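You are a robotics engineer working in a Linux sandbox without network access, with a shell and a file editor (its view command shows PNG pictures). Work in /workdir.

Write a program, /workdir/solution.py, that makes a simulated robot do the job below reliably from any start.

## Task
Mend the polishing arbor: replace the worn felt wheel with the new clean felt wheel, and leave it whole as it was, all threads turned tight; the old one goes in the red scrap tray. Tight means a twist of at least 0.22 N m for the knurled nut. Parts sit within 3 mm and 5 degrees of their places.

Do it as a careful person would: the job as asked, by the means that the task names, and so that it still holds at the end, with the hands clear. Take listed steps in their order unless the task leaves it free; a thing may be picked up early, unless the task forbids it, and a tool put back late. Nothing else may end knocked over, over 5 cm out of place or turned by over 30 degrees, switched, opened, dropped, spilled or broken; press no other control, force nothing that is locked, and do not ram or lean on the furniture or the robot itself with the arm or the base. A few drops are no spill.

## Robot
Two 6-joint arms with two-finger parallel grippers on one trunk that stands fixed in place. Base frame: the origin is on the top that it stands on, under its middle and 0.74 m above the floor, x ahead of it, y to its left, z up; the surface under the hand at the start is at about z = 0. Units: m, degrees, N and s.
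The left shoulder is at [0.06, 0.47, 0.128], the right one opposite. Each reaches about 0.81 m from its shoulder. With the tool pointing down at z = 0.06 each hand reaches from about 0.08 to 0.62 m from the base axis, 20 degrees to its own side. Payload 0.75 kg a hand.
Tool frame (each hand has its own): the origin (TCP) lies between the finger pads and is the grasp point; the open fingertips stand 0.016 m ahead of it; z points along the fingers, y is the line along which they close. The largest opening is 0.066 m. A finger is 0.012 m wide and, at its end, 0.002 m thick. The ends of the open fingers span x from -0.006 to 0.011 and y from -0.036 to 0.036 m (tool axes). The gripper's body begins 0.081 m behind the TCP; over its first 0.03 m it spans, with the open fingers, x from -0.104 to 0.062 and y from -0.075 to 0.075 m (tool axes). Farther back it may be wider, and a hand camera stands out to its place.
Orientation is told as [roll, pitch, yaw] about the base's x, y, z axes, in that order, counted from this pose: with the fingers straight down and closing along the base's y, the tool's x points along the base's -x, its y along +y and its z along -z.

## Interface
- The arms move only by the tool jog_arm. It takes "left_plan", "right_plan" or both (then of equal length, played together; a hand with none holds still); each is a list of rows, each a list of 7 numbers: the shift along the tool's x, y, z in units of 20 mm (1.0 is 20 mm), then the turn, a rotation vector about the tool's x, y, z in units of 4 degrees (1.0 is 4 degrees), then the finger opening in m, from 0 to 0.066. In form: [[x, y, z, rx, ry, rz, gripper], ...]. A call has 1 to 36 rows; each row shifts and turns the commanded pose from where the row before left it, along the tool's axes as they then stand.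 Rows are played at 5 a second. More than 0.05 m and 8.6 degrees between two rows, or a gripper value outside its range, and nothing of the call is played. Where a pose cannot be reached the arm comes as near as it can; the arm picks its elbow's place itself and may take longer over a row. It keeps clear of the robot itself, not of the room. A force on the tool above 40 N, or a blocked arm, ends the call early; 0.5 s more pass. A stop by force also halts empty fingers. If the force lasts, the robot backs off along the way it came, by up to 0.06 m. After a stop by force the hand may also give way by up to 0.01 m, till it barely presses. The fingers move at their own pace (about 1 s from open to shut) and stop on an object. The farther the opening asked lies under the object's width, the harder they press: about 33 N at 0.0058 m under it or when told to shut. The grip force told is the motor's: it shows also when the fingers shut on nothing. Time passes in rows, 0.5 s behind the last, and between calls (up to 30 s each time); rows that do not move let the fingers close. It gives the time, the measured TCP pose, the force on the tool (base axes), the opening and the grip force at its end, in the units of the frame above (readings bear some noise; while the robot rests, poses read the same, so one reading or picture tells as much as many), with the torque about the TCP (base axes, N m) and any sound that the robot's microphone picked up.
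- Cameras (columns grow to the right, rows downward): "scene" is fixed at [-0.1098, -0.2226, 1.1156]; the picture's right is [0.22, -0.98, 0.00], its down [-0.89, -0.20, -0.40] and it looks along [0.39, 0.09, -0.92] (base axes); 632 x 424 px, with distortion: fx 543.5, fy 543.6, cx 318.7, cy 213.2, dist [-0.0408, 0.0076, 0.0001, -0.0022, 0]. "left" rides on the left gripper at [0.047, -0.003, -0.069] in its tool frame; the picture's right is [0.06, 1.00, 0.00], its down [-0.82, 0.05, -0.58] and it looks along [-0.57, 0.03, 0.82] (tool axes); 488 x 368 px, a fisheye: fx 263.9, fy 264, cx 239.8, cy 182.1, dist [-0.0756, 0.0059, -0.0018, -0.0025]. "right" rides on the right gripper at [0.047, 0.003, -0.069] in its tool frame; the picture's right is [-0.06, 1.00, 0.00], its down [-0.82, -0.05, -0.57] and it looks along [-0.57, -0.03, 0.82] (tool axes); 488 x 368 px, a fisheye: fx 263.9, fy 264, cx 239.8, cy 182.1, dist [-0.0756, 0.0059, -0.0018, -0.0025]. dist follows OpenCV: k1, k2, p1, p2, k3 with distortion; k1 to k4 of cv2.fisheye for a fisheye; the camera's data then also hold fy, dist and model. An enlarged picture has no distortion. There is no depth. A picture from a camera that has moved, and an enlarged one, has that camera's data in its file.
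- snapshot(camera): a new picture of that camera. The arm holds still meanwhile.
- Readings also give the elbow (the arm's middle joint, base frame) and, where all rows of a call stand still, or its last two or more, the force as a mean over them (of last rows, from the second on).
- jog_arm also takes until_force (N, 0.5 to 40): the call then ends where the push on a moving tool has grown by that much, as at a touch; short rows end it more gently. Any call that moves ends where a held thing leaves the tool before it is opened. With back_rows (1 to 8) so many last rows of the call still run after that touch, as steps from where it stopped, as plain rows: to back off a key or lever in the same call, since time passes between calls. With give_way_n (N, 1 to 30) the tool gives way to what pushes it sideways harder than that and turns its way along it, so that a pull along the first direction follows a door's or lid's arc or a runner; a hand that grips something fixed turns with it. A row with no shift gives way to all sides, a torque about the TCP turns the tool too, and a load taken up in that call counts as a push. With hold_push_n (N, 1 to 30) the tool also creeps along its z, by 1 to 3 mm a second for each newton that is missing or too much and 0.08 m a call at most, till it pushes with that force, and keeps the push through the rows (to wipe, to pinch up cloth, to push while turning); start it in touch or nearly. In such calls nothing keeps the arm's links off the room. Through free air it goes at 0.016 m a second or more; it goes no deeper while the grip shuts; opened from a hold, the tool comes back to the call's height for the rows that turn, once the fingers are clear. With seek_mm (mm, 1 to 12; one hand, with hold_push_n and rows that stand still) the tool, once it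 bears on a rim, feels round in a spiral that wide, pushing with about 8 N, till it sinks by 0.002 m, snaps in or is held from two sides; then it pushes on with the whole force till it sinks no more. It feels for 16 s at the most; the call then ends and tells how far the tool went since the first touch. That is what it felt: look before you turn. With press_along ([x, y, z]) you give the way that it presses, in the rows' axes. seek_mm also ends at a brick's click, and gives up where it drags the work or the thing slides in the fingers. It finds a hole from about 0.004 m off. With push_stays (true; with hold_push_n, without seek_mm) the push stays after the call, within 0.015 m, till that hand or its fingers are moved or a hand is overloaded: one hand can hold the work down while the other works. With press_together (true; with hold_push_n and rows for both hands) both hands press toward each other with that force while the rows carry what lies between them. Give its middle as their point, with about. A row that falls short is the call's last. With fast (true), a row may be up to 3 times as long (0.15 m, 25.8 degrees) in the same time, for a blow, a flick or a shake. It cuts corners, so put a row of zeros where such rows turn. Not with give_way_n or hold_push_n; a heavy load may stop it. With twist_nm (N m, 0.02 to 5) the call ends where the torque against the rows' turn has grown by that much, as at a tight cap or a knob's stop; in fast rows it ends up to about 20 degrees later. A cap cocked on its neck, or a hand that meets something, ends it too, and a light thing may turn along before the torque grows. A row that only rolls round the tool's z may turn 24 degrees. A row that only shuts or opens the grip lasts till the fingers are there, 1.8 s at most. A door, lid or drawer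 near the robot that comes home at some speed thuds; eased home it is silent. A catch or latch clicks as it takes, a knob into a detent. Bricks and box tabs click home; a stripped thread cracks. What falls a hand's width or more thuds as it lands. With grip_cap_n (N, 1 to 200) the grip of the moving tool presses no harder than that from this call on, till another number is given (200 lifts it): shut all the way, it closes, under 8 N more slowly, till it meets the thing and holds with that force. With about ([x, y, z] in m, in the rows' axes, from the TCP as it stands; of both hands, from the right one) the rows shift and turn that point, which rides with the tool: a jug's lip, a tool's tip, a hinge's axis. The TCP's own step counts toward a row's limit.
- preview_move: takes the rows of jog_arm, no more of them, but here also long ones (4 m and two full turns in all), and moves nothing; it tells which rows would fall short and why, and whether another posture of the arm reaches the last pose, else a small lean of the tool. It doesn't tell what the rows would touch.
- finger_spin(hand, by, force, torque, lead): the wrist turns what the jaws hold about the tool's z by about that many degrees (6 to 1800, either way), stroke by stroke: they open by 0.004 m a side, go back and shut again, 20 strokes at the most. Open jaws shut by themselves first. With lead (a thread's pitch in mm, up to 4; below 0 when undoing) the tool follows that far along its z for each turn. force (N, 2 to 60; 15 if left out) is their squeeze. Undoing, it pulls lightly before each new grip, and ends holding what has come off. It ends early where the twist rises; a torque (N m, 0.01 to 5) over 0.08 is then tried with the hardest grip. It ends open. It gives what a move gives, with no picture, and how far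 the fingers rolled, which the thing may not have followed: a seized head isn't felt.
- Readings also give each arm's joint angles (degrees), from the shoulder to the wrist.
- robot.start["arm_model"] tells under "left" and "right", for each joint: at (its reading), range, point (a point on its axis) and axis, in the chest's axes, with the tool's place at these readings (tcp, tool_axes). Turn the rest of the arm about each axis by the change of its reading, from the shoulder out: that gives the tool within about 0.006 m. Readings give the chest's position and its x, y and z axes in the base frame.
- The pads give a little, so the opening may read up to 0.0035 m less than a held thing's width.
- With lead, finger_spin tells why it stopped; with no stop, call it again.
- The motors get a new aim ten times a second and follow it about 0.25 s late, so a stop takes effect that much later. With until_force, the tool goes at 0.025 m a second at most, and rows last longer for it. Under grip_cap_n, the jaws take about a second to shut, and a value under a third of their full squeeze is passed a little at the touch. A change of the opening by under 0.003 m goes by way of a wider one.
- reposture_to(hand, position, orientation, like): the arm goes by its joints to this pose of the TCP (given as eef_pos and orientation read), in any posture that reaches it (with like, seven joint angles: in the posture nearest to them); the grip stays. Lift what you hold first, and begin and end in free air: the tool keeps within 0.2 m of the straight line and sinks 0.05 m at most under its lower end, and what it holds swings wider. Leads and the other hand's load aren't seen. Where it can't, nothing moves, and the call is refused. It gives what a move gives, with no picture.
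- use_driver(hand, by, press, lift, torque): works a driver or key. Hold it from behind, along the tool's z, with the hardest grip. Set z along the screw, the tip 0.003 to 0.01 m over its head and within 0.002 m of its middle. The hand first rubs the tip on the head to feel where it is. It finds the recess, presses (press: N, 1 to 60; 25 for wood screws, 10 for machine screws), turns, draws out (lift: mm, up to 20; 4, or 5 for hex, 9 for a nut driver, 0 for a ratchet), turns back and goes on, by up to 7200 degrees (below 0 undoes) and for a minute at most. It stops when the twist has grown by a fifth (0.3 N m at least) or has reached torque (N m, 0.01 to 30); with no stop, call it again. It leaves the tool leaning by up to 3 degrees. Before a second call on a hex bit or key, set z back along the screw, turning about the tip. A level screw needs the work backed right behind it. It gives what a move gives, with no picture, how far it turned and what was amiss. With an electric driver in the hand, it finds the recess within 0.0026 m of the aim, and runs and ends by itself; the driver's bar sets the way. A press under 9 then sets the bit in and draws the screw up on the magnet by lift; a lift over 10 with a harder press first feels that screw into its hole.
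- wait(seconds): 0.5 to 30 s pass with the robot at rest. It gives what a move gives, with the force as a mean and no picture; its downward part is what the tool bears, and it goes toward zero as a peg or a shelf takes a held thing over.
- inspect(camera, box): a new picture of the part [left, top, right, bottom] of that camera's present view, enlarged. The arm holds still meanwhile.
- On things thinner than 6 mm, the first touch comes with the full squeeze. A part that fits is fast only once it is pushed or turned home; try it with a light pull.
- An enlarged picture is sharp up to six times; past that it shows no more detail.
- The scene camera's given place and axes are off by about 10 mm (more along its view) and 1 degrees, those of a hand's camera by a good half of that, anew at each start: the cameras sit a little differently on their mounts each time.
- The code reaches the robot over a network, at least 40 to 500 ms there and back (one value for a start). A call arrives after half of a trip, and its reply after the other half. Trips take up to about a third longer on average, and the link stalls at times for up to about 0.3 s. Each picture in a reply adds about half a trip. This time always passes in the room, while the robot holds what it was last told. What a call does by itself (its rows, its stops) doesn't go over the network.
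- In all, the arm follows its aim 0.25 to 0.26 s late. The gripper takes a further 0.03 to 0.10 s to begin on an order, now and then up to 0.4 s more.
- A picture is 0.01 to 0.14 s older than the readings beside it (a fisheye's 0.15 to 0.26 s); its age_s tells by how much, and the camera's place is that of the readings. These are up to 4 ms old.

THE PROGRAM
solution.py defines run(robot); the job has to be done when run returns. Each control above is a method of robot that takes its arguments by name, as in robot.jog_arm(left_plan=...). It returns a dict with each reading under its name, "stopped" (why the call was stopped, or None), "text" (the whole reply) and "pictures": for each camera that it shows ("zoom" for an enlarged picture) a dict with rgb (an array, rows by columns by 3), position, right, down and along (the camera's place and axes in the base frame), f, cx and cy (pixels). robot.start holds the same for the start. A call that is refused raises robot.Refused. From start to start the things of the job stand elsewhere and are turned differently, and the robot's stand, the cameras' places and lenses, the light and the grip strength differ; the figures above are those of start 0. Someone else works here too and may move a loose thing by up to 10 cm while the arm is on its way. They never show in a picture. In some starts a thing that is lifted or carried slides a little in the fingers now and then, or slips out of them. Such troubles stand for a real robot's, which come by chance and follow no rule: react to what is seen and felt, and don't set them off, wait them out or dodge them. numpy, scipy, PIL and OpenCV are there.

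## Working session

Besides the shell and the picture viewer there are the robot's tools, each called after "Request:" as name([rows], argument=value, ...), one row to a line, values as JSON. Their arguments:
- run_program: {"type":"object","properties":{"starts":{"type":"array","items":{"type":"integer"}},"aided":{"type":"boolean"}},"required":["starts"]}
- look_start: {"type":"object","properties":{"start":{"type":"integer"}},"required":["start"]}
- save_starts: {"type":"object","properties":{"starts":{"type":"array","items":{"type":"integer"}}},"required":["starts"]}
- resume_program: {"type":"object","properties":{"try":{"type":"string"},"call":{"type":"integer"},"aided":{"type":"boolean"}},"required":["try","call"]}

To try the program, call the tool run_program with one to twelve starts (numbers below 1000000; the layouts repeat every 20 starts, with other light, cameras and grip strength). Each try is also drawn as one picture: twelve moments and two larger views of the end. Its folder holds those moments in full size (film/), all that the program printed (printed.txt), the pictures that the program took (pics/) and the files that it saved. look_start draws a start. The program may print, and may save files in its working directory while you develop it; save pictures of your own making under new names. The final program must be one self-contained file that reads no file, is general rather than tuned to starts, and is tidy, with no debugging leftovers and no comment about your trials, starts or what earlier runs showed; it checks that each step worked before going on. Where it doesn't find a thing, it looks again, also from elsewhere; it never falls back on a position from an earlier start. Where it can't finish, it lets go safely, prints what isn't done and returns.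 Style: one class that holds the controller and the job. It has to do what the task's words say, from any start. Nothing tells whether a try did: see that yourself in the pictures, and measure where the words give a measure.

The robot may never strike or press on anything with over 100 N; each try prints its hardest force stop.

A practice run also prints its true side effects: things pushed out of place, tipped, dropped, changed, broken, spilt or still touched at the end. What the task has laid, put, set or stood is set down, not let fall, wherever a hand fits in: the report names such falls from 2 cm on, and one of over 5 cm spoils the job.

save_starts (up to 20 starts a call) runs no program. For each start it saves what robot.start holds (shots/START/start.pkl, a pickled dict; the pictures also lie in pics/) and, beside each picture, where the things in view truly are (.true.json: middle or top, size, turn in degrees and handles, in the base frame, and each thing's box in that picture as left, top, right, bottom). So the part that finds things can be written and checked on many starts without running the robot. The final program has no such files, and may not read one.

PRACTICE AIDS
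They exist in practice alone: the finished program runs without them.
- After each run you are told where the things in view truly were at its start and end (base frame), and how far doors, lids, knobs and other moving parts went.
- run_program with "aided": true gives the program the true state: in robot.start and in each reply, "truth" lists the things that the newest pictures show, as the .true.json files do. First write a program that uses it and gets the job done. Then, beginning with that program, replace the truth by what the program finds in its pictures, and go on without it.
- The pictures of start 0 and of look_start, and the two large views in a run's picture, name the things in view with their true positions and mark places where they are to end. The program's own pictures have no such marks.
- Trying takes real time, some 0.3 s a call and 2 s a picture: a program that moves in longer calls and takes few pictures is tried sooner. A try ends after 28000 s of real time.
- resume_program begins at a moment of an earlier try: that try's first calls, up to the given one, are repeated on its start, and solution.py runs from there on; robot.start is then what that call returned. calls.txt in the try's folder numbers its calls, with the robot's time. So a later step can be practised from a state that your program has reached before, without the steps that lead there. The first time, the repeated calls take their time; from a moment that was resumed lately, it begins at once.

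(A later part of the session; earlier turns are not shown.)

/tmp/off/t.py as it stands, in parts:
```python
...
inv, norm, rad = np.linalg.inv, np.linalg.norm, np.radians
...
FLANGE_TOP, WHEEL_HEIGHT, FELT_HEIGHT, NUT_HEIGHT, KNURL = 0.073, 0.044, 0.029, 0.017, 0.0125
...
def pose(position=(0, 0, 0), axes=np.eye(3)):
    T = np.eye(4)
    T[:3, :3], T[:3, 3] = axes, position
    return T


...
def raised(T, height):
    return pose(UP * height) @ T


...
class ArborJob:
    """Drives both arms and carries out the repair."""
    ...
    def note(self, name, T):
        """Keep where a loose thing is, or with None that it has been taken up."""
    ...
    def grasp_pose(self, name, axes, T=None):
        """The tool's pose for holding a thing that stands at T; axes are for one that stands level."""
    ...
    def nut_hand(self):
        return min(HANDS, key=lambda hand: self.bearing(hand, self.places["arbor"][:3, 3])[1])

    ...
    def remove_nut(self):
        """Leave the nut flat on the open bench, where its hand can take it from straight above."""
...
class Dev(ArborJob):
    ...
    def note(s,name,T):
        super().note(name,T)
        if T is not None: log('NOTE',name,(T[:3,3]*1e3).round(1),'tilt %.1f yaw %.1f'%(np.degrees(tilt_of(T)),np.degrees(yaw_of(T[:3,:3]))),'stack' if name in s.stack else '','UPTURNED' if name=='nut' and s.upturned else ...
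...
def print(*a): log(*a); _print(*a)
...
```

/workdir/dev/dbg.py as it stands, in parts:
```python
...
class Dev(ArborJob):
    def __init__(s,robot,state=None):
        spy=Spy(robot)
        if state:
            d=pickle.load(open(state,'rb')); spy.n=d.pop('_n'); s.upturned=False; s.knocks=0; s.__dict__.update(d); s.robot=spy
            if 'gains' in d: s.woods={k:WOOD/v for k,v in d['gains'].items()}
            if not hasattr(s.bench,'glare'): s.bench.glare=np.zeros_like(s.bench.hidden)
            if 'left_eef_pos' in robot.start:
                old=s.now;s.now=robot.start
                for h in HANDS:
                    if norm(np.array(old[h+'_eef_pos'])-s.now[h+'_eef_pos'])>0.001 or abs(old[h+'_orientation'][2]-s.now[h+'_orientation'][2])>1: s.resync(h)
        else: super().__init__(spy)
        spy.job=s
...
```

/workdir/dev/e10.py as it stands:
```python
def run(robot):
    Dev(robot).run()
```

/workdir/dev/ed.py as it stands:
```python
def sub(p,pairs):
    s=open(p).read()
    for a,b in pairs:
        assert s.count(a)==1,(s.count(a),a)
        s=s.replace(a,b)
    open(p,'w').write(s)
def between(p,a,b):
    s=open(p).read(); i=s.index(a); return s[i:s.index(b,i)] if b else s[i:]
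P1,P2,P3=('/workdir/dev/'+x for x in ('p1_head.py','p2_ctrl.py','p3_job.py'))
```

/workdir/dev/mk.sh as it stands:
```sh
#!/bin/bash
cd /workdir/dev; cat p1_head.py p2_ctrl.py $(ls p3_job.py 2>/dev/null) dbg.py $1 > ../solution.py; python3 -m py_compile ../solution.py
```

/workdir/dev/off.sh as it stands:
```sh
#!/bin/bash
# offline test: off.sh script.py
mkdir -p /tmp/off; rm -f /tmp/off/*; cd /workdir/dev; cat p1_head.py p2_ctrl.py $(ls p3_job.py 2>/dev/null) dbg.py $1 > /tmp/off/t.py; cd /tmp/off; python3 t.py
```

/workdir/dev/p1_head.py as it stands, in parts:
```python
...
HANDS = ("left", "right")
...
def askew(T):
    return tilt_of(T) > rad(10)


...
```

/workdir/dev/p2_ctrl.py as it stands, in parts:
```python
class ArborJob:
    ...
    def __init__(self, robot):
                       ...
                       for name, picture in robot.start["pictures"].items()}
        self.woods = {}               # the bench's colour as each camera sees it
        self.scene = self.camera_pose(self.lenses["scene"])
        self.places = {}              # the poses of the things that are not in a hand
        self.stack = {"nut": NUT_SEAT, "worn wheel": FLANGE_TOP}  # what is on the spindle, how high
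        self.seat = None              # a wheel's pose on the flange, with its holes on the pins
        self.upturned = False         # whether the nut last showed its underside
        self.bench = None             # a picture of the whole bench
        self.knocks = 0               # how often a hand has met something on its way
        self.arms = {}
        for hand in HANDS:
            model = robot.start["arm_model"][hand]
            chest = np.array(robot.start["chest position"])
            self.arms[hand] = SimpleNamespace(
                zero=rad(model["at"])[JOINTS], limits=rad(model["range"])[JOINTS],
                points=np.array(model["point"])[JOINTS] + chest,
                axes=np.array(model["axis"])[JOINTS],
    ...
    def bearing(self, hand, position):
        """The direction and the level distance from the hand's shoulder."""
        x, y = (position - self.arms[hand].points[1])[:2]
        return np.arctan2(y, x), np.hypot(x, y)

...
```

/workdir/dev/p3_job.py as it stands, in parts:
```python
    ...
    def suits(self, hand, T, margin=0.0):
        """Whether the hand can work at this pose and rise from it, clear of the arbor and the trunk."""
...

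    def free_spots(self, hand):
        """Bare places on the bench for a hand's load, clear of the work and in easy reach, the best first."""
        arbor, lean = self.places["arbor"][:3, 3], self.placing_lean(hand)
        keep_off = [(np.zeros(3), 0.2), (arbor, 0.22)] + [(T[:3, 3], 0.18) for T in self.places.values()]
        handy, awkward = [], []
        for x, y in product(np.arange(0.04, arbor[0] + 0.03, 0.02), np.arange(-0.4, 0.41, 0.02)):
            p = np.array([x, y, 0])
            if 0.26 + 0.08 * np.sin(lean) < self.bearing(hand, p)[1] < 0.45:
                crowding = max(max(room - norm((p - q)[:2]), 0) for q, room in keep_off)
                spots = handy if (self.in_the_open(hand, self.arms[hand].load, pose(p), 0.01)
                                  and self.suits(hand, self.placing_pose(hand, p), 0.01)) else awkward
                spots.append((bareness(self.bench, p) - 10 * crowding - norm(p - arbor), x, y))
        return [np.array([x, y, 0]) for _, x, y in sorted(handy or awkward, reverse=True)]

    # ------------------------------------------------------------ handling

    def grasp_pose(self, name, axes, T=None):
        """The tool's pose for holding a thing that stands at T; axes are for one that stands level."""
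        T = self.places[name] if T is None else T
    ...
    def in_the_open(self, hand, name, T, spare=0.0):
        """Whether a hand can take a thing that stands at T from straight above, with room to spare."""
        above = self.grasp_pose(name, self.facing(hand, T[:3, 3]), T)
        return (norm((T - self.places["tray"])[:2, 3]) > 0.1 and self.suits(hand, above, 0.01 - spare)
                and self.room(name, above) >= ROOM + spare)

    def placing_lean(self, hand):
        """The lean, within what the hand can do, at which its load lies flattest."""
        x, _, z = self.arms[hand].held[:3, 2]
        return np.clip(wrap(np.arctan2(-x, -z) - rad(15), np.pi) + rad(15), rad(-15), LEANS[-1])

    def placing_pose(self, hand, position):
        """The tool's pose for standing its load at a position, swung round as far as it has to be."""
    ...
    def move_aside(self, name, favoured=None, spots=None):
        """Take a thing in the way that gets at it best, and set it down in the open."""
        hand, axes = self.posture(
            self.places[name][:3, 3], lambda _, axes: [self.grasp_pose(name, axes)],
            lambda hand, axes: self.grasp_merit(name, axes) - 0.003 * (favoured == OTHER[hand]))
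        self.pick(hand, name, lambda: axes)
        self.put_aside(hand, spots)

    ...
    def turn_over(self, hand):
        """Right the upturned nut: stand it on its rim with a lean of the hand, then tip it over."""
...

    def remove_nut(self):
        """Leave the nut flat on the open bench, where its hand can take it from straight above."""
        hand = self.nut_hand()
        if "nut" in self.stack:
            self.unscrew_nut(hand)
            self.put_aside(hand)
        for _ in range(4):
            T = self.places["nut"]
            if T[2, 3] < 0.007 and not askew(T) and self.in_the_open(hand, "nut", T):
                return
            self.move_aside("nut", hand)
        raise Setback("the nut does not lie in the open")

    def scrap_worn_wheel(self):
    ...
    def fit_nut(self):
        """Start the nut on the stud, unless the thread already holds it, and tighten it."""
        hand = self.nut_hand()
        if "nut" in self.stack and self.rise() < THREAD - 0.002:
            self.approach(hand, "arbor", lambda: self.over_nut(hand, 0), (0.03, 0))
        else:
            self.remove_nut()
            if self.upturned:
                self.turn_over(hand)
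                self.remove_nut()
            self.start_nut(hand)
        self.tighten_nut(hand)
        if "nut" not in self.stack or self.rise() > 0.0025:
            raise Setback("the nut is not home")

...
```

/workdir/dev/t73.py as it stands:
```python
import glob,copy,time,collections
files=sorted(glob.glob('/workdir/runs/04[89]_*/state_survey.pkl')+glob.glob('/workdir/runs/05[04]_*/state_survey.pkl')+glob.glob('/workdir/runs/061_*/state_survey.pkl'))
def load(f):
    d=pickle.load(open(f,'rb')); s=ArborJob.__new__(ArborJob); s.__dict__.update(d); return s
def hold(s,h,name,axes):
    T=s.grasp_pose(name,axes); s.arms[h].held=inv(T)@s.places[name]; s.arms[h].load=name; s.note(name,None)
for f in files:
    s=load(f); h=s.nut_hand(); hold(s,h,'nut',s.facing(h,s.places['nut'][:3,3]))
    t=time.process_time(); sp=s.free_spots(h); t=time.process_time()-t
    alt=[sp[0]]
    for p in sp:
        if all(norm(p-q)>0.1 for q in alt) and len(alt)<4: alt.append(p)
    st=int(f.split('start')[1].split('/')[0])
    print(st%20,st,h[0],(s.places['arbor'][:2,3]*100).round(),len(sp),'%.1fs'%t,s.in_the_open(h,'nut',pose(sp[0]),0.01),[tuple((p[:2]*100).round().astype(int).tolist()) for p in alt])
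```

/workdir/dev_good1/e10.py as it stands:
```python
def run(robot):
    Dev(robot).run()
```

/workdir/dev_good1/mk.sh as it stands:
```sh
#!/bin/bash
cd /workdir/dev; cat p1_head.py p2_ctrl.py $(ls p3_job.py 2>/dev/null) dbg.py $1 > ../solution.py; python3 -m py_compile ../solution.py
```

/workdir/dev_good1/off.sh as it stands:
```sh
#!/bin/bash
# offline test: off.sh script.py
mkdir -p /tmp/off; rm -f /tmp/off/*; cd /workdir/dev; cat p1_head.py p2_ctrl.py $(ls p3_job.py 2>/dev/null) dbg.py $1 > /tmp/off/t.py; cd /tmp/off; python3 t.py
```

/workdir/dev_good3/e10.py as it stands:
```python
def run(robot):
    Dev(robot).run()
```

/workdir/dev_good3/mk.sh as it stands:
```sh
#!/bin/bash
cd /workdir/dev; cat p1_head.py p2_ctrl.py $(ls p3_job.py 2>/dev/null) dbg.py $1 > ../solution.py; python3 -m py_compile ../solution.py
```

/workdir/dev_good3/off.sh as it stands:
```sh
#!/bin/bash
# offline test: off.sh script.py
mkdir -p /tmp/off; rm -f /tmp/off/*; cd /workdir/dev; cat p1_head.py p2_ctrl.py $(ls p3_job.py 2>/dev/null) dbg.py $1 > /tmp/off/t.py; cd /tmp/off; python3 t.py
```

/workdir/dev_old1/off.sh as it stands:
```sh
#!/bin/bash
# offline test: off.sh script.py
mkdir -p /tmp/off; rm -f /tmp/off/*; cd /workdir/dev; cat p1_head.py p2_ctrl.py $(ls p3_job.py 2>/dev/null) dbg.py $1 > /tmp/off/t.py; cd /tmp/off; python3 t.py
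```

```bash
cd /workdir/dev; cat > t74.py <<'EOF'
import glob,copy,time,collections
from multiprocessing import Pool
files={}
for f in sorted(glob.glob('/workdir/runs/04[89]_*/state_survey.pkl')+glob.glob('/workdir/runs/05[04]_*/state_survey.pkl')):
    files[int(f.split('start')[1].split('/')[0])%20]=f
def load(f):
    d=pickle.load(open(f,'rb')); s=ArborJob.__new__(ArborJob); s.__dict__.update(d); s.__dict__.setdefault('shunned',[]); return s
class Sim(ArborJob):
    def pick(s,h,name,axes):
        T=s.grasp_pose(name,axes()); s.arms[h].held=inv(T)@s.places[name]; s.arms[h].load=name; s.note(name,None)
    def travel(s,*a): pass
    def look_past(s,*a): return None
    def set_down(s,h,p):
        s.note('nut',pose(p)); s.arms[h].held=s.arms[h].load=None; s.trail.append(h[0]+str(tuple((p[:2]*100).round().astype(int).tolist())))
_b=bareness
def bareness(v,*a,**k): return 1.0 if v is None else _b(v,*a,**k)
def job(k):
    out=[]
    for late in (0,1):
      for p in [(0.1,0.3),(0.3,0.35),(-0.05,0.2),(0.1,-0.3),(0.05,-0.2),(0.4,-0.38),(0.12,0.0),(-0.08,-0.15)]:
        s=load(files[k]); s.__class__=Sim; s.trail=[]
        if late:
            s.note('worn wheel',raised(s.places['tray'],0.004)); s.note('clean wheel',raised(s.places['arbor'],FLANGE_TOP))
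        if any(norm(T[:2,3]-p)<0.09 for T in s.places.values()): continue
        s.note('nut',pose([*p,0]))
        try: s.remove_nut(); r='ok'
        except (Setback,Trouble) as e: r='FAIL '+str(e)
        if r!='ok' or len(s.trail)>2: out.append(f'{k} {s.nut_hand()} arbor {(s.places["arbor"][:2,3]*100).round()} late {late} {p} {r} {s.trail}')
    return out
if __name__=='__main__':
    with Pool(min(8,os.cpu_count())) as P:
        for o in P.imap(job,sorted(files)):
            for l in o: print(l)
EOF
nproc; time ./off.sh t74.py
```

```text
2
2 right arbor [30. -3.] late 0 (0.1, 0.3) FAIL the nut does not lie in the open ['l(30, 36)', 'l(30, 36)', 'l(30, 36)', 'l(30, 36)']
2 right arbor [30. -3.] late 0 (0.3, 0.35) FAIL the nut does not lie in the open ['l(30, 36)', 'l(30, 36)', 'l(30, 36)', 'l(30, 36)']
2 right arbor [30. -3.] late 0 (-0.05, 0.2) FAIL the nut does not lie in the open ['l(30, 36)', 'l(30, 36)', 'l(30, 36)', 'l(30, 36)']
5 right arbor [20. -3.] late 0 (0.1, 0.3) FAIL the nut does not lie in the open ['l(4, 20)', 'l(4, 20)', 'l(4, 20)', 'l(4, 20)']
5 right arbor [20. -3.] late 0 (-0.05, 0.2) FAIL the nut does not lie in the open ['l(4, 20)', 'l(4, 20)', 'l(4, 20)', 'l(4, 20)']
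6 right arbor [25. -2.] late 0 (0.1, 0.3) FAIL the nut does not lie in the open ['l(16, 18)', 'l(16, 18)', 'l(16, 18)', 'l(16, 18)']
6 right arbor [25. -2.] late 0 (0.3, 0.35) FAIL the nut does not lie in the open ['l(16, 18)', 'l(16, 18)', 'l(16, 18)', 'l(16, 18)']
6 right arbor [25. -2.] late 0 (-0.05, 0.2) FAIL the nut does not lie in the open ['l(16, 18)', 'l(16, 18)', 'l(16, 18)', 'l(16, 18)']
6 right arbor [25. -2.] late 1 (0.1, 0.3) FAIL the nut does not lie in the open ['l(16, 18)', 'l(16, 18)', 'l(16, 18)', 'l(16, 18)']
6 right arbor [25. -2.] late 1 (0.3, 0.35) FAIL the nut does not lie in the open ['l(16, 18)', 'l(16, 18)', 'l(16, 18)', 'l(16, 18)']
6 right arbor [25. -2.] late 1 (-0.05, 0.2) FAIL the nut does not lie in the open ['l(16, 18)', 'l(16, 18)', 'l(16, 18)', 'l(16, 18)']
10 right arbor [25. -3.] late 1 (0.1, 0.3) FAIL the nut does not lie in the open ['l(16, 18)', 'l(16, 18)', 'l(16, 18)', 'l(16, 18)']
10 right arbor [25. -3.] late 1 (0.3, 0.35) FAIL the nut does not lie in the open ['l(16, 18)', 'l(16, 18)', 'l(16, 18)', 'l(16, 18)']
10 right arbor [25. -3.] late 1 (-0.05, 0.2) FAIL the nut does not lie in the open ['l(16, 18)', 'l(16, 18)', 'l(16, 18)', 'l(16, 18)']
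11 left arbor [21.  8.] late 0 (0.1, -0.3) FAIL the nut does not lie in the open ['r(4, -20)', 'r(4, -20)', 'r(4, -20)', 'r(4, -20)']
11 left arbor [21.  8.] late 1 (0.1, -0.3) FAIL the nut does not lie in the open ['r(4, -20)', 'r(4, -20)', 'r(4, -20)', 'r(4, -20)']
15 right arbor [21. -2.] late 0 (0.1, 0.3) FAIL the nut does not lie in the open ['l(22, 26)', 'l(22, 26)', 'l(22, 26)', 'l(22, 26)']
15 right arbor [21. -2.] late 0 (0.3, 0.35) FAIL the nut does not lie in the open ['l(22, 24)', 'l(22, 26)', 'l(22, 26)', 'l(22, 26)']
15 right arbor [21. -2.] late 0 (-0.05, 0.2) FAIL the nut does not lie in the open ['l(22, 26)', 'l(22, 26)', 'l(22, 26)', 'l(22, 26)']
15 right arbor [21. -2.] late 0 (0.12, 0.0) FAIL the nut does not lie in the open ['l(22, 20)', 'l(22, 26)', 'l(22, 26)', 'l(22, 26)']
15 right arbor [21. -2.] late 1 (0.1, 0.3) FAIL the nut does not lie in the open ['l(22, 20)', 'l(22, 20)', 'l(22, 20)', 'l(22, 20)']
15 right arbor [21. -2.] late 1 (0.3, 0.35) FAIL the nut does not lie in the open ['l(22, 20)', 'l(22, 20)', 'l(22, 20)', 'l(22, 20)']
15 right arbor [21. -2.] late 1 (-0.05, 0.2) FAIL the nut does not lie in the open ['l(22, 20)', 'l(22, 20)', 'l(22, 20)', 'l(22, 20)']
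15 right arbor [21. -2.] late 1 (0.12, 0.0) FAIL the nut does not lie in the open ['l(22, 20)', 'l(22, 20)', 'l(22, 20)', 'l(22, 20)']
19 left arbor [21.  2.] late 0 (0.1, -0.3) FAIL the nut does not lie in the open ['r(4, -20)', 'r(4, -20)', 'r(4, -20)', 'r(4, -20)']
19 left arbor [21.  2.] late 1 (0.1, -0.3) FAIL the nut does not lie in the open ['r(4, -20)', 'r(4, -20)', 'r(4, -20)', 'r(4, -20)']
19 left arbor [21.  2.] late 1 (0.4, -0.38) ok ['r(4, -18)', 'l(8, 14)', 'l(4, 20)']
real	4m18.953s
user	8m7.608s
sys	0m2.922s
```

```bash
cd /workdir/dev; python3 - <<'EOF'
from ed import *
sub(P3,[
(between(P3,'    def free_spots','    # ------------------------------------------------------------ handling'),
'''    def free_spots(self, hand):
        """Bare places on the bench for a hand's load, clear of the work and in easy reach, the best first."""
        arbor, load, lean = self.places["arbor"][:3, 3], self.arms[hand].load, self.placing_lean(hand)
        keep_off = [(np.zeros(3), 0.2), (arbor, 0.22)] + [(T[:3, 3], 0.18) for T in self.places.values()]
        taker, spots = self.nut_hand() if load == "nut" else hand, []
        for x, y in product(np.arange(0.04, arbor[0] + 0.03, 0.02), np.arange(-0.4, 0.41, 0.02)):
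            p = np.array([x, y, 0])
            if (0.26 + 0.08 * np.sin(lean) < self.bearing(hand, p)[1] < 0.45
                    and all(norm(p[:2] - q) > 0.025 for q in self.bad_spots)):
                handy = (self.in_the_open(hand, load, pose(p), 0.01)
                         and self.suits(hand, self.placing_pose(hand, p), 0.01))
                crowding = max(max(room - norm((p - q)[:2]), 0) for q, room in keep_off)
                too_far = max(self.bearing(taker, p)[1] - 0.6, 0)
                merit = 5 * handy + bareness(self.bench, p) - 10 * crowding - 20 * too_far - norm(p - arbor)
                spots.append((merit, x, y))
        return [np.array([x, y, 0]) for _, x, y in sorted(spots, reverse=True)]

'''),
('''                return
            self.move_aside("nut", hand)
''','''                return
            self.bad_spots.append(T[:2, 3])
            self.move_aside("nut", hand)
''')])
sub(P2,[('''        self.knocks = 0 ''','''        self.bad_spots = []           # where the nut has lain awkwardly
        self.knocks = 0 ''')])
sub('/workdir/dev/dbg.py',[("s.knocks=0;","s.knocks=0; s.bad_spots=[];")])
EOF
sed -i "s/'shunned'/'bad_spots'/" t74.py; sed -i "s/s.__dict__.update(d); return s/s.__dict__.update(d); s.bad_spots=[]; return s/" t73.py
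awk 'length>110' p1_head.py p2_ctrl.py p3_job.py; time ./off.sh t74.py;  ./off.sh t73.py | sort -n | awk '{print $1,$2,$3,$(NF-8),$(NF-7),$(NF-6),$(NF-5),$(NF-4)}' | awk '!s[$1" "$4$5$6]++' | tr '\n' ';'
```

```text
15 right arbor [21. -2.] late 0 (0.1, 0.3) FAIL the nut does not lie in the open ['l(22, 18)', 'l(22, 22)', 'l(20, 24)', 'l(22, 26)']
15 right arbor [21. -2.] late 0 (0.3, 0.35) FAIL the nut does not lie in the open ['l(22, 18)', 'l(22, 22)', 'l(20, 24)', 'l(22, 26)']
15 right arbor [21. -2.] late 0 (-0.05, 0.2) FAIL the nut does not lie in the open ['l(22, 18)', 'l(22, 22)', 'l(20, 24)', 'l(22, 26)']
15 right arbor [21. -2.] late 0 (0.12, 0.0) FAIL the nut does not lie in the open ['l(22, 18)', 'l(22, 22)', 'l(20, 24)', 'l(22, 26)']
15 right arbor [21. -2.] late 1 (0.1, 0.3) ok ['l(16, 14)', 'l(20, 16)', 'r(8, -14)']
15 right arbor [21. -2.] late 1 (0.3, 0.35) ok ['l(16, 14)', 'l(20, 16)', 'r(8, -14)']
15 right arbor [21. -2.] late 1 (-0.05, 0.2) ok ['l(16, 14)', 'l(20, 16)', 'r(8, -14)']
15 right arbor [21. -2.] late 1 (0.12, 0.0) ok ['l(16, 14)', 'l(20, 16)', 'r(8, -14)']
0 300 l True [(30, 36), (16, 4),;0 320 l True [(30, 34), (16, 4),;1 301 l True [(8, 20), (20, 24),;2 302 r True [(14, -18), (4, -20),;3 303 l True [(20, 22), (12, 16),;4 304 l True [(14, 18), (4, 20),;4 404 l True [(12, 16), (32, 40),;5 305 r True [(4, -20), (16, -16),;5 425 r True [(6, -18), (8, -8),;6 326 r True [(8, -20), (10, -10),;7 327 l True [(6, 18), (26, 26),;7 347 l True [(4, 20), (26, 26),;8 328 l True [(16, 18), (6, 20),;8 408 l True [(14, 16), (4, 20),;9 329 l True [(14, 18), (4, 20),;10 330 r True [(8, -20), (10, -10),;11 311 l True [(4, 20), (16, 20),;12 332 l True [(14, 16), (4, 20),;13 333 l True [(12, 20), (12, 10),;14 334 l True [(14, 18), (30, 36),;15 315 r True [(4,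 -20), (8, -10),;16 316 r True [(14, -18), (4, -20),;17 317 l True [(10, 14), (12, 4),;18 318 l True [(4, 18), (12, 12),;19 319 l True [(4, 16), (22, 16),;
real	3m39.122s
user	6m49.207s
sys	0m2.246s
```

```bash
cd /workdir/dev; python3 - <<'EOF'
from ed import *
sub(P3,[
('''                handy = (self.in_the_open(hand, load, pose(p), 0.01)
                         and self.suits(hand, self.placing_pose(hand, p), 0.01))
''','''                handy = self.in_the_open(hand, load, pose(p), 0.01)
'''),
('''                spots.append((merit, x, y))
        return [np.array([x, y, 0]) for _, x, y in sorted(spots, reverse=True)]
''','''                spots.append((self.suits(hand, self.placing_pose(hand, p), 0.01), merit, x, y))
        spots.sort(reverse=True)
        return [np.array([x, y, 0]) for suitable, _, x, y in spots if suitable == spots[0][0]]
'''),
('''    def remove_nut(self):
        """Leave the nut flat on the open bench, where its hand can take it from straight above."""''',
'''    def remove_nut(self, takers=HANDS):
        """Leave the nut flat on the open bench, where one of these hands can take it from straight above."""'''),
('''            if T[2, 3] < 0.007 and not askew(T) and self.in_the_open(hand, "nut", T):
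''','''            if T[2, 3] < 0.007 and not askew(T) and any(self.in_the_open(h, "nut", T) for h in takers):
'''),
('''            self.remove_nut()
            if self.upturned:
                self.turn_over(hand)
                self.remove_nut()
''','''            self.remove_nut([hand])
            if self.upturned:
                self.turn_over(hand)
                self.remove_nut([hand])
''')])
EOF
awk 'length>110' p1_head.py p2_ctrl.py p3_job.py
sed -i "s/try: s.remove_nut(); r/try: s.remove_nut([s.nut_hand()] if late else HANDS); r/" t74.py; time ./off.sh t74.py;  ./off.sh t73.py | sort -n | cut -d' ' -f1,3,6- | sed 's/ [0-9.]*s / /' | awk '!s[$1]++'
```

```text
15 right arbor [21. -2.] late 1 (0.1, 0.3) ok ['l(16, 14)', 'l(20, 16)', 'r(8, -14)']
15 right arbor [21. -2.] late 1 (0.3, 0.35) ok ['l(16, 14)', 'l(20, 16)', 'r(8, -14)']
15 right arbor [21. -2.] late 1 (-0.05, 0.2) ok ['l(16, 14)', 'l(20, 16)', 'r(8, -14)']
15 right arbor [21. -2.] late 1 (0.12, 0.0) ok ['l(16, 14)', 'l(20, 16)', 'r(8, -14)']
0 l 99 True [(30, 36), (16, 4), (24, 28), (4, 12)]
1 l 7.] 76 True [(8, 20), (20, 24), (12, 4), (4, 10)]
2 r 129 True [(14, -18), (4, -20), (14, -8), (32, -40)]
3 l 3.] 132 True [(20, 22), (12, 16), (30, 30), (14, 6)]
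4 l 2.] 133 True [(14, 18), (4, 20), (32, 40), (14, 8)]
5 r 50 True [(4, -20), (16, -16), (6, -10), (22, -24)]
6 r 92 True [(8, -20), (10, -10), (18, -16), (28, -18)]
7 l 7.] 75 True [(6, 18), (26, 26), (12, 4), (16, 22)]
8 l 2.] 135 True [(16, 18), (6, 20), (32, 40), (14, 8)]
9 l 2.] 134 True [(14, 18), (4, 20), (30, 36), (22, 26)]
10 r 90 True [(8, -20), (10, -10), (18, -16), (28, -18)]
11 l 8.] 36 True [(4, 20), (16, 20), (4, 10), (24, 26)]
12 l 1.] 137 True [(14, 16), (4, 20), (30, 36), (20, 24)]
13 l 7.] 115 True [(12, 20), (12, 10), (22, 26), (30, 34)]
14 l 2.] 133 True [(14, 18), (30, 36), (4, 20), (22, 26)]
15 r 53 True [(4, -20), (10, -12), (22, -16), (14, -22)]
16 r 131 True [(14, -18), (4, -20), (14, -8), (32, -40)]
17 l 2.] 92 True [(10, 14), (12, 4), (20, 18), (28, 32)]
18 l 2.] 95 True [(4, 18), (12, 12), (28, 18), (28, 32)]
19 l 3.] 52 True [(4, 16), (22, 16), (22, 26)]
real	3m21.674s
user	6m11.058s
sys	0m3.211s
```

```bash
cd /workdir; dev/mk.sh e10.py; mkdir -p dev_good6; cp dev/p[123]*.py dev_good6/; df -h /workdir | tail -1
```

```text
/dev/vda        252G   54G   29G  66% /
```

Request:
run_program(starts=[425,432,433,434,435,436,437,438,439,445,446,451])

```text
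start 425: the program ran to its end; ended at 562 s after 361 calls; force stops 0; side effects: none; picture: runs/062_start425/film.png
truly, at the start (base frame, m): clean felt wheel middle [0.23, 0.154, 0.022], turned -129.0 degrees; knurled nut middle [0.205, -0.03, 0.126], turned -90.0 degrees; worn felt wheel middle [0.205, -0.03, 0.095], turned -90.0 degrees; felt scrap top [0.21, -0.26, 0.004], turned -93.0 degrees; leaflet middle [0.46, 0.096, 0.133], turned -80.0 degrees; red scrap tray middle [0.21, -0.26, 0.015], turned -93.0 degrees
truly, at the end (base frame, m): clean felt wheel middle [0.205, -0.03, 0.095], turned -91.0 degrees; knurled nut middle [0.205, -0.03, 0.126], turned 153.0 degrees; worn felt wheel middle [0.211, -0.259, 0.026], turned -106.0 degrees; felt scrap top [0.21, -0.26, 0.004], turned -93.0 degrees; red scrap tray middle [0.21, -0.26, 0.015], turned -93.0 degrees; leaflet middle [0.46, 0.096, 0.133], turned -80.0 degrees
Done: the clean wheel is on, its nut is tight, and the worn wheel is in the tray.

start 432: the program ran to its end; ended at 613 s after 361 calls; force stops 0; side effects: none; picture: runs/062_start432/film.png
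truly, at the start (base frame, m): clean felt wheel middle [0.337, 0.184, 0.022], turned -48.0 degrees; knurled nut middle [0.305, 0.02, 0.126], turned -90.0 degrees; worn felt wheel middle [0.305, 0.02, 0.095], turned -90.0 degrees; felt scrap top [0.31, -0.21, 0.004], turned -93.0 degrees; red scrap tray middle [0.31, -0.21, 0.015], turned -93.0 degrees; leaflet middle [0.592, 0.074, 0.133], turned -88.0 degrees
truly, at the end (base frame, m): clean felt wheel middle [0.305, 0.02, 0.095], turned -90.0 degrees; knurled nut middle [0.305, 0.02, 0.126], turned 143.0 degrees; worn felt wheel middle [0.31, -0.206, 0.026], turned -106.0 degrees; felt scrap top [0.311, -0.209, 0.004], turned -93.0 degrees; red scrap tray middle [0.311, -0.209, 0.015], turned -93.0 degrees
Setback: the worn wheel slipped out of the fingers.
Done: the clean wheel is on, its nut is tight, and the worn wheel is in the tray.

start 433: the program ran to its end; ended at 633 s after 379 calls; force stops 0; side effects: none; picture: runs/062_start433/film.png
truly, at the start (base frame, m): clean felt wheel middle [0.309, 0.22, 0.022], turned -146.0 degrees; knurled nut middle [0.305, 0.07, 0.126], turned -90.0 degrees; worn felt wheel middle [0.305, 0.07, 0.095], turned -90.0 degrees; felt scrap top [0.31, -0.16, 0.004], turned -93.0 degrees; leaflet middle [0.554, 0.171, 0.133], turned -82.0 degrees; red scrap tray middle [0.31, -0.16, 0.015], turned -93.0 degrees
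truly, at the end (base frame, m): clean felt wheel middle [0.305, 0.07, 0.095], turned 88.0 degrees; knurled nut middle [0.305, 0.07, 0.126], turned 132.0 degrees; worn felt wheel middle [0.31, -0.156, 0.026], turned -104.0 degrees; felt scrap top [0.311, -0.158, 0.004], turned -93.0 degrees; red scrap tray middle [0.311, -0.158, 0.015], turned -93.0 degrees; leaflet middle [0.554, 0.171, 0.133], turned -82.0 degrees
Done: the clean wheel is on, its nut is tight, and the worn wheel is in the tray.

start 434: the program ran to its end; ended at 521 s after 349 calls; force stops 0; side effects: none; picture: runs/062_start434/film.png
truly, at the start (base frame, m): clean felt wheel middle [0.345, 0.169, 0.022], turned -164.0 degrees; knurled nut middle [0.305, 0.02, 0.126], turned -90.0 degrees; worn felt wheel middle [0.305, 0.02, 0.095], turned -90.0 degrees; felt scrap top [0.31, -0.21, 0.004], turned -93.0 degrees; red scrap tray middle [0.31, -0.21, 0.015], turned -93.0 degrees; leaflet middle [0.591, 0.0, 0.133], turned -94.0 degrees
truly, at the end (base frame, m): clean felt wheel middle [0.305, 0.02, 0.095], turned -90.0 degrees; knurled nut middle [0.305, 0.02, 0.126], turned 142.0 degrees; worn felt wheel middle [0.31, -0.207, 0.026], turned -106.0 degrees; felt scrap top [0.311, -0.209, 0.004], turned -93.0 degrees; red scrap tray middle [0.311, -0.209, 0.015], turned -93.0 degrees
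Done: the clean wheel is on, its nut is tight, and the worn wheel is in the tray.

start 435: the program ran to its end; ended at 688 s after 368 calls; force stops 0; side effects: none; picture: runs/062_start435/film.png
truly, at the start (base frame, m): clean felt wheel middle [0.106, 0.134, 0.022], turned -170.0 degrees; knurled nut middle [0.205, -0.03, 0.126], turned -90.0 degrees; worn felt wheel middle [0.205, -0.03, 0.095], turned -90.0 degrees; felt scrap top [0.21, -0.26, 0.004], turned -93.0 degrees; leaflet middle [0.482, 0.013, 0.133], turned -99.0 degrees; red scrap tray middle [0.21, -0.26, 0.015], turned -93.0 degrees
truly, at the end (base frame, m): clean felt wheel middle [0.205, -0.03, 0.095], turned -90.0 degrees; knurled nut middle [0.205, -0.03, 0.126], turned 143.0 degrees; worn felt wheel middle [0.211, -0.261, 0.026], turned -110.0 degrees; felt scrap top [0.21, -0.26, 0.004], turned -93.0 degrees; red scrap tray middle [0.21, -0.26, 0.015], turned -93.0 degrees
Done: the clean wheel is on, its nut is tight, and the worn wheel is in the tray.

start 436: the program ran to its end; ended at 535 s after 357 calls; force stops 0; side effects: none; picture: runs/062_start436/film.png
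truly, at the start (base frame, m): clean felt wheel middle [0.396, 0.079, 0.022], turned 167.0 degrees; knurled nut middle [0.305, -0.03, 0.126], turned -90.0 degrees; worn felt wheel middle [0.305, -0.03, 0.095], turned -90.0 degrees; felt scrap top [0.31, -0.26, 0.004], turned -93.0 degrees; red scrap tray middle [0.31, -0.26, 0.015], turned -93.0 degrees; leaflet middle [0.595, -0.131, 0.133], turned -93.0 degrees
truly, at the end (base frame, m): clean felt wheel middle [0.305, -0.03, 0.095], turned -91.0 degrees; knurled nut middle [0.305, -0.03, 0.126], turned 141.0 degrees; worn felt wheel middle [0.313, -0.257, 0.026], turned -111.0 degrees; felt scrap top [0.311, -0.26, 0.004], turned -93.0 degrees; red scrap tray middle [0.311, -0.26, 0.015], turned -93.0 degrees; leaflet middle [0.595, -0.131, 0.133], turned -93.0 degrees
Done: the clean wheel is on, its nut is tight, and the worn wheel is in the tray.

start 437: the program ran to its end; ended at 630 s after 369 calls; force stops 0; side effects: none; picture: runs/062_start437/film.png
truly, at the start (base frame, m): clean felt wheel middle [0.174, 0.263, 0.022], turned 39.0 degrees; knurled nut middle [0.255, 0.02, 0.126], turned -90.0 degrees; worn felt wheel middle [0.255, 0.02, 0.095], turned -90.0 degrees; felt scrap top [0.26, -0.21, 0.004], turned -93.0 degrees; red scrap tray middle [0.26, -0.21, 0.015], turned -93.0 degrees; leaflet middle [0.558, -0.056, 0.133], turned -100.0 degrees
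truly, at the end (base frame, m): clean felt wheel middle [0.255, 0.02, 0.095], turned 90.0 degrees; knurled nut middle [0.255, 0.02, 0.126], turned 135.0 degrees; worn felt wheel middle [0.26, -0.205, 0.026], turned -106.0 degrees; felt scrap top [0.261, -0.209, 0.004], turned -93.0 degrees; red scrap tray middle [0.261, -0.209, 0.015], turned -93.0 degrees
Setback: the worn wheel slipped out of the fingers.
Done: the clean wheel is on, its nut is tight, and the worn wheel is in the tray.

start 438: the program ran to its end; ended at 678 s after 426 calls; force stops 0; side effects: none; picture: runs/062_start438/film.png
truly, at the start (base frame, m): clean felt wheel middle [0.188, 0.249, 0.022], turned 4.0 degrees; knurled nut middle [0.255, 0.02, 0.126], turned -90.0 degrees; worn felt wheel middle [0.255, 0.02, 0.095], turned -90.0 degrees; felt scrap top [0.26, -0.21, 0.004], turned -93.0 degrees; red scrap tray middle [0.26, -0.21, 0.015], turned -93.0 degrees; leaflet middle [0.539, 0.118, 0.133], turned -83.0 degrees
truly, at the end (base frame, m): clean felt wheel middle [0.255, 0.02, 0.095], turned -90.0 degrees; knurled nut middle [0.255, 0.02, 0.126], turned 135.0 degrees; worn felt wheel middle [0.262, -0.209, 0.026], turned -106.0 degrees; felt scrap top [0.262, -0.208, 0.004], turned -93.0 degrees; red scrap tray middle [0.262, -0.208, 0.015], turned -93.0 degrees; leaflet middle [0.539, 0.118, 0.133], turned -83.0 degrees
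Setback: the clean wheel slipped out of the fingers.
Setback: the nut does not sit square in the fingers.
Done: the clean wheel is on, its nut is tight, and the worn wheel is in the tray.

start 439: the program ran to its end; ended at 547 s after 342 calls; force stops 0; side effects: none; picture: runs/062_start439/film.png
truly, at the start (base frame, m): clean felt wheel middle [0.161, 0.236, 0.022], turned 43.0 degrees; knurled nut middle [0.205, 0.02, 0.126], turned -90.0 degrees; worn felt wheel middle [0.205, 0.02, 0.095], turned -90.0 degrees; felt scrap top [0.21, -0.21, 0.004], turned -93.0 degrees; leaflet middle [0.458, 0.117, 0.133], turned -78.0 degrees; red scrap tray middle [0.21, -0.21, 0.015], turned -93.0 degrees
truly, at the end (base frame, m): clean felt wheel middle [0.205, 0.02, 0.095], turned 90.0 degrees; knurled nut middle [0.205, 0.02, 0.126], turned 150.0 degrees; worn felt wheel middle [0.21, -0.209, 0.026], turned -103.0 degrees; felt scrap top [0.21, -0.21, 0.004], turned -93.0 degrees; red scrap tray middle [0.21, -0.21, 0.015], turned -93.0 degrees; leaflet middle [0.458, 0.117, 0.133], turned -78.0 degrees
Done: the clean wheel is on, its nut is tight, and the worn wheel is in the tray.

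start 445: the program ran to its end; ended at 541 s after 377 calls; force stops 0; side effects: none; picture: runs/062_start445/film.png
truly, at the start (base frame, m): clean felt wheel middle [0.23, 0.154, 0.022], turned -129.0 degrees; knurled nut middle [0.205, -0.03, 0.126], turned -90.0 degrees; worn felt wheel middle [0.205, -0.03, 0.095], turned -90.0 degrees; felt scrap top [0.21, -0.26, 0.004], turned -93.0 degrees; leaflet middle [0.46, 0.096, 0.133], turned -80.0 degrees; red scrap tray middle [0.21, -0.26, 0.015], turned -93.0 degrees
truly, at the end (base frame, m): clean felt wheel middle [0.205, -0.03, 0.095], turned -91.0 degrees; knurled nut middle [0.205, -0.03, 0.126], turned 151.0 degrees; worn felt wheel middle [0.216, -0.264, 0.026], turned -108.0 degrees; felt scrap top [0.211, -0.259, 0.004], turned -93.0 degrees; red scrap tray middle [0.211, -0.259, 0.015], turned -93.0 degrees; leaflet middle [0.46, 0.096, 0.133], turned -80.0 degrees
Done: the clean wheel is on, its nut is tight, and the worn wheel is in the tray.

start 446: the program ran to its end; ended at 523 s after 348 calls; force stops 0; side effects: none; picture: runs/062_start446/film.png
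truly, at the start (base frame, m): clean felt wheel middle [0.35, 0.181, 0.022], turned 0.0 degrees; knurled nut middle [0.255, -0.03, 0.126], turned -90.0 degrees; worn felt wheel middle [0.255, -0.03, 0.095], turned -90.0 degrees; felt scrap top [0.26, -0.26, 0.004], turned -93.0 degrees; red scrap tray middle [0.26, -0.26, 0.015], turned -93.0 degrees; leaflet middle [0.542, 0.009, 0.133], turned -98.0 degrees
truly, at the end (base frame, m): clean felt wheel middle [0.255, -0.03, 0.095], turned -90.0 degrees; knurled nut middle [0.255, -0.03, 0.126], turned 143.0 degrees; worn felt wheel middle [0.261, -0.26, 0.026], turned -110.0 degrees; felt scrap top [0.26, -0.26, 0.004], turned -93.0 degrees; red scrap tray middle [0.26, -0.26, 0.015], turned -93.0 degrees
Done: the clean wheel is on, its nut is tight, and the worn wheel is in the tray.

start 451: the program ran to its end; ended at 754 s after 521 calls; force stops 0; side effects: none; picture: runs/062_start451/film.png
truly, at the start (base frame, m): clean felt wheel middle [0.185, 0.279, 0.022], turned 171.0 degrees; knurled nut middle [0.205, 0.07, 0.126], turned -90.0 degrees; worn felt wheel middle [0.205, 0.07, 0.095], turned -90.0 degrees; felt scrap top [0.21, -0.16, 0.004], turned -93.0 degrees; leaflet middle [0.487, 0.118, 0.133], turned -93.0 degrees
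truly, at the end (base frame, m): clean felt wheel middle [0.205, 0.07, 0.095], turned 90.0 degrees; knurled nut middle [0.205, 0.07, 0.126], turned -163.0 degrees; worn felt wheel middle [0.211, -0.157, 0.026], turned -101.0 degrees; felt scrap top [0.211, -0.158, 0.004], turned -93.0 degrees; red scrap tray middle [0.211, -0.158, 0.015], turned -93.0 degrees; leaflet middle [0.487, 0.118, 0.133], turned -93.0 degrees
Setback: the nut slipped out of the fingers.
Setback: the worn wheel slipped out of the fingers.
Setback: the clean wheel slipped out of the fingers.
Done: the clean wheel is on, its nut is tight, and the worn wheel is in the tray.
```

```bash
cd /workdir; du -sh runs/062_start425 runs; df -h /workdir | tail -1; for d in runs/062_*; do echo -n "$(basename $d) resync $(grep -c RESYNC $d/log.txt) twist: "; grep TWIST $d/log.txt | awk '{print $2}' | tail -n +6 | sort -n | tail -1; done
```

```text
224M	runs/062_start425
54G	runs
/dev/vda        252G   56G   26G  70% /
062_start425 resync 0 twist: 0.66
062_start432 resync 0 twist: 0.52
062_start433 resync 0 twist: 0.59
062_start434 resync 0 twist: 0.52
062_start435 resync 0 twist: 0.63
062_start436 resync 0 twist: 0.66
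062_start437 resync 0 twist: 0.56
062_start438 resync 0 twist: 0.55
062_start439 resync 0 twist: 0.60
062_start445 resync 0 twist: 0.58
062_start446 resync 0 twist: 0.60
062_start451 resync 0 twist: 0.54
```

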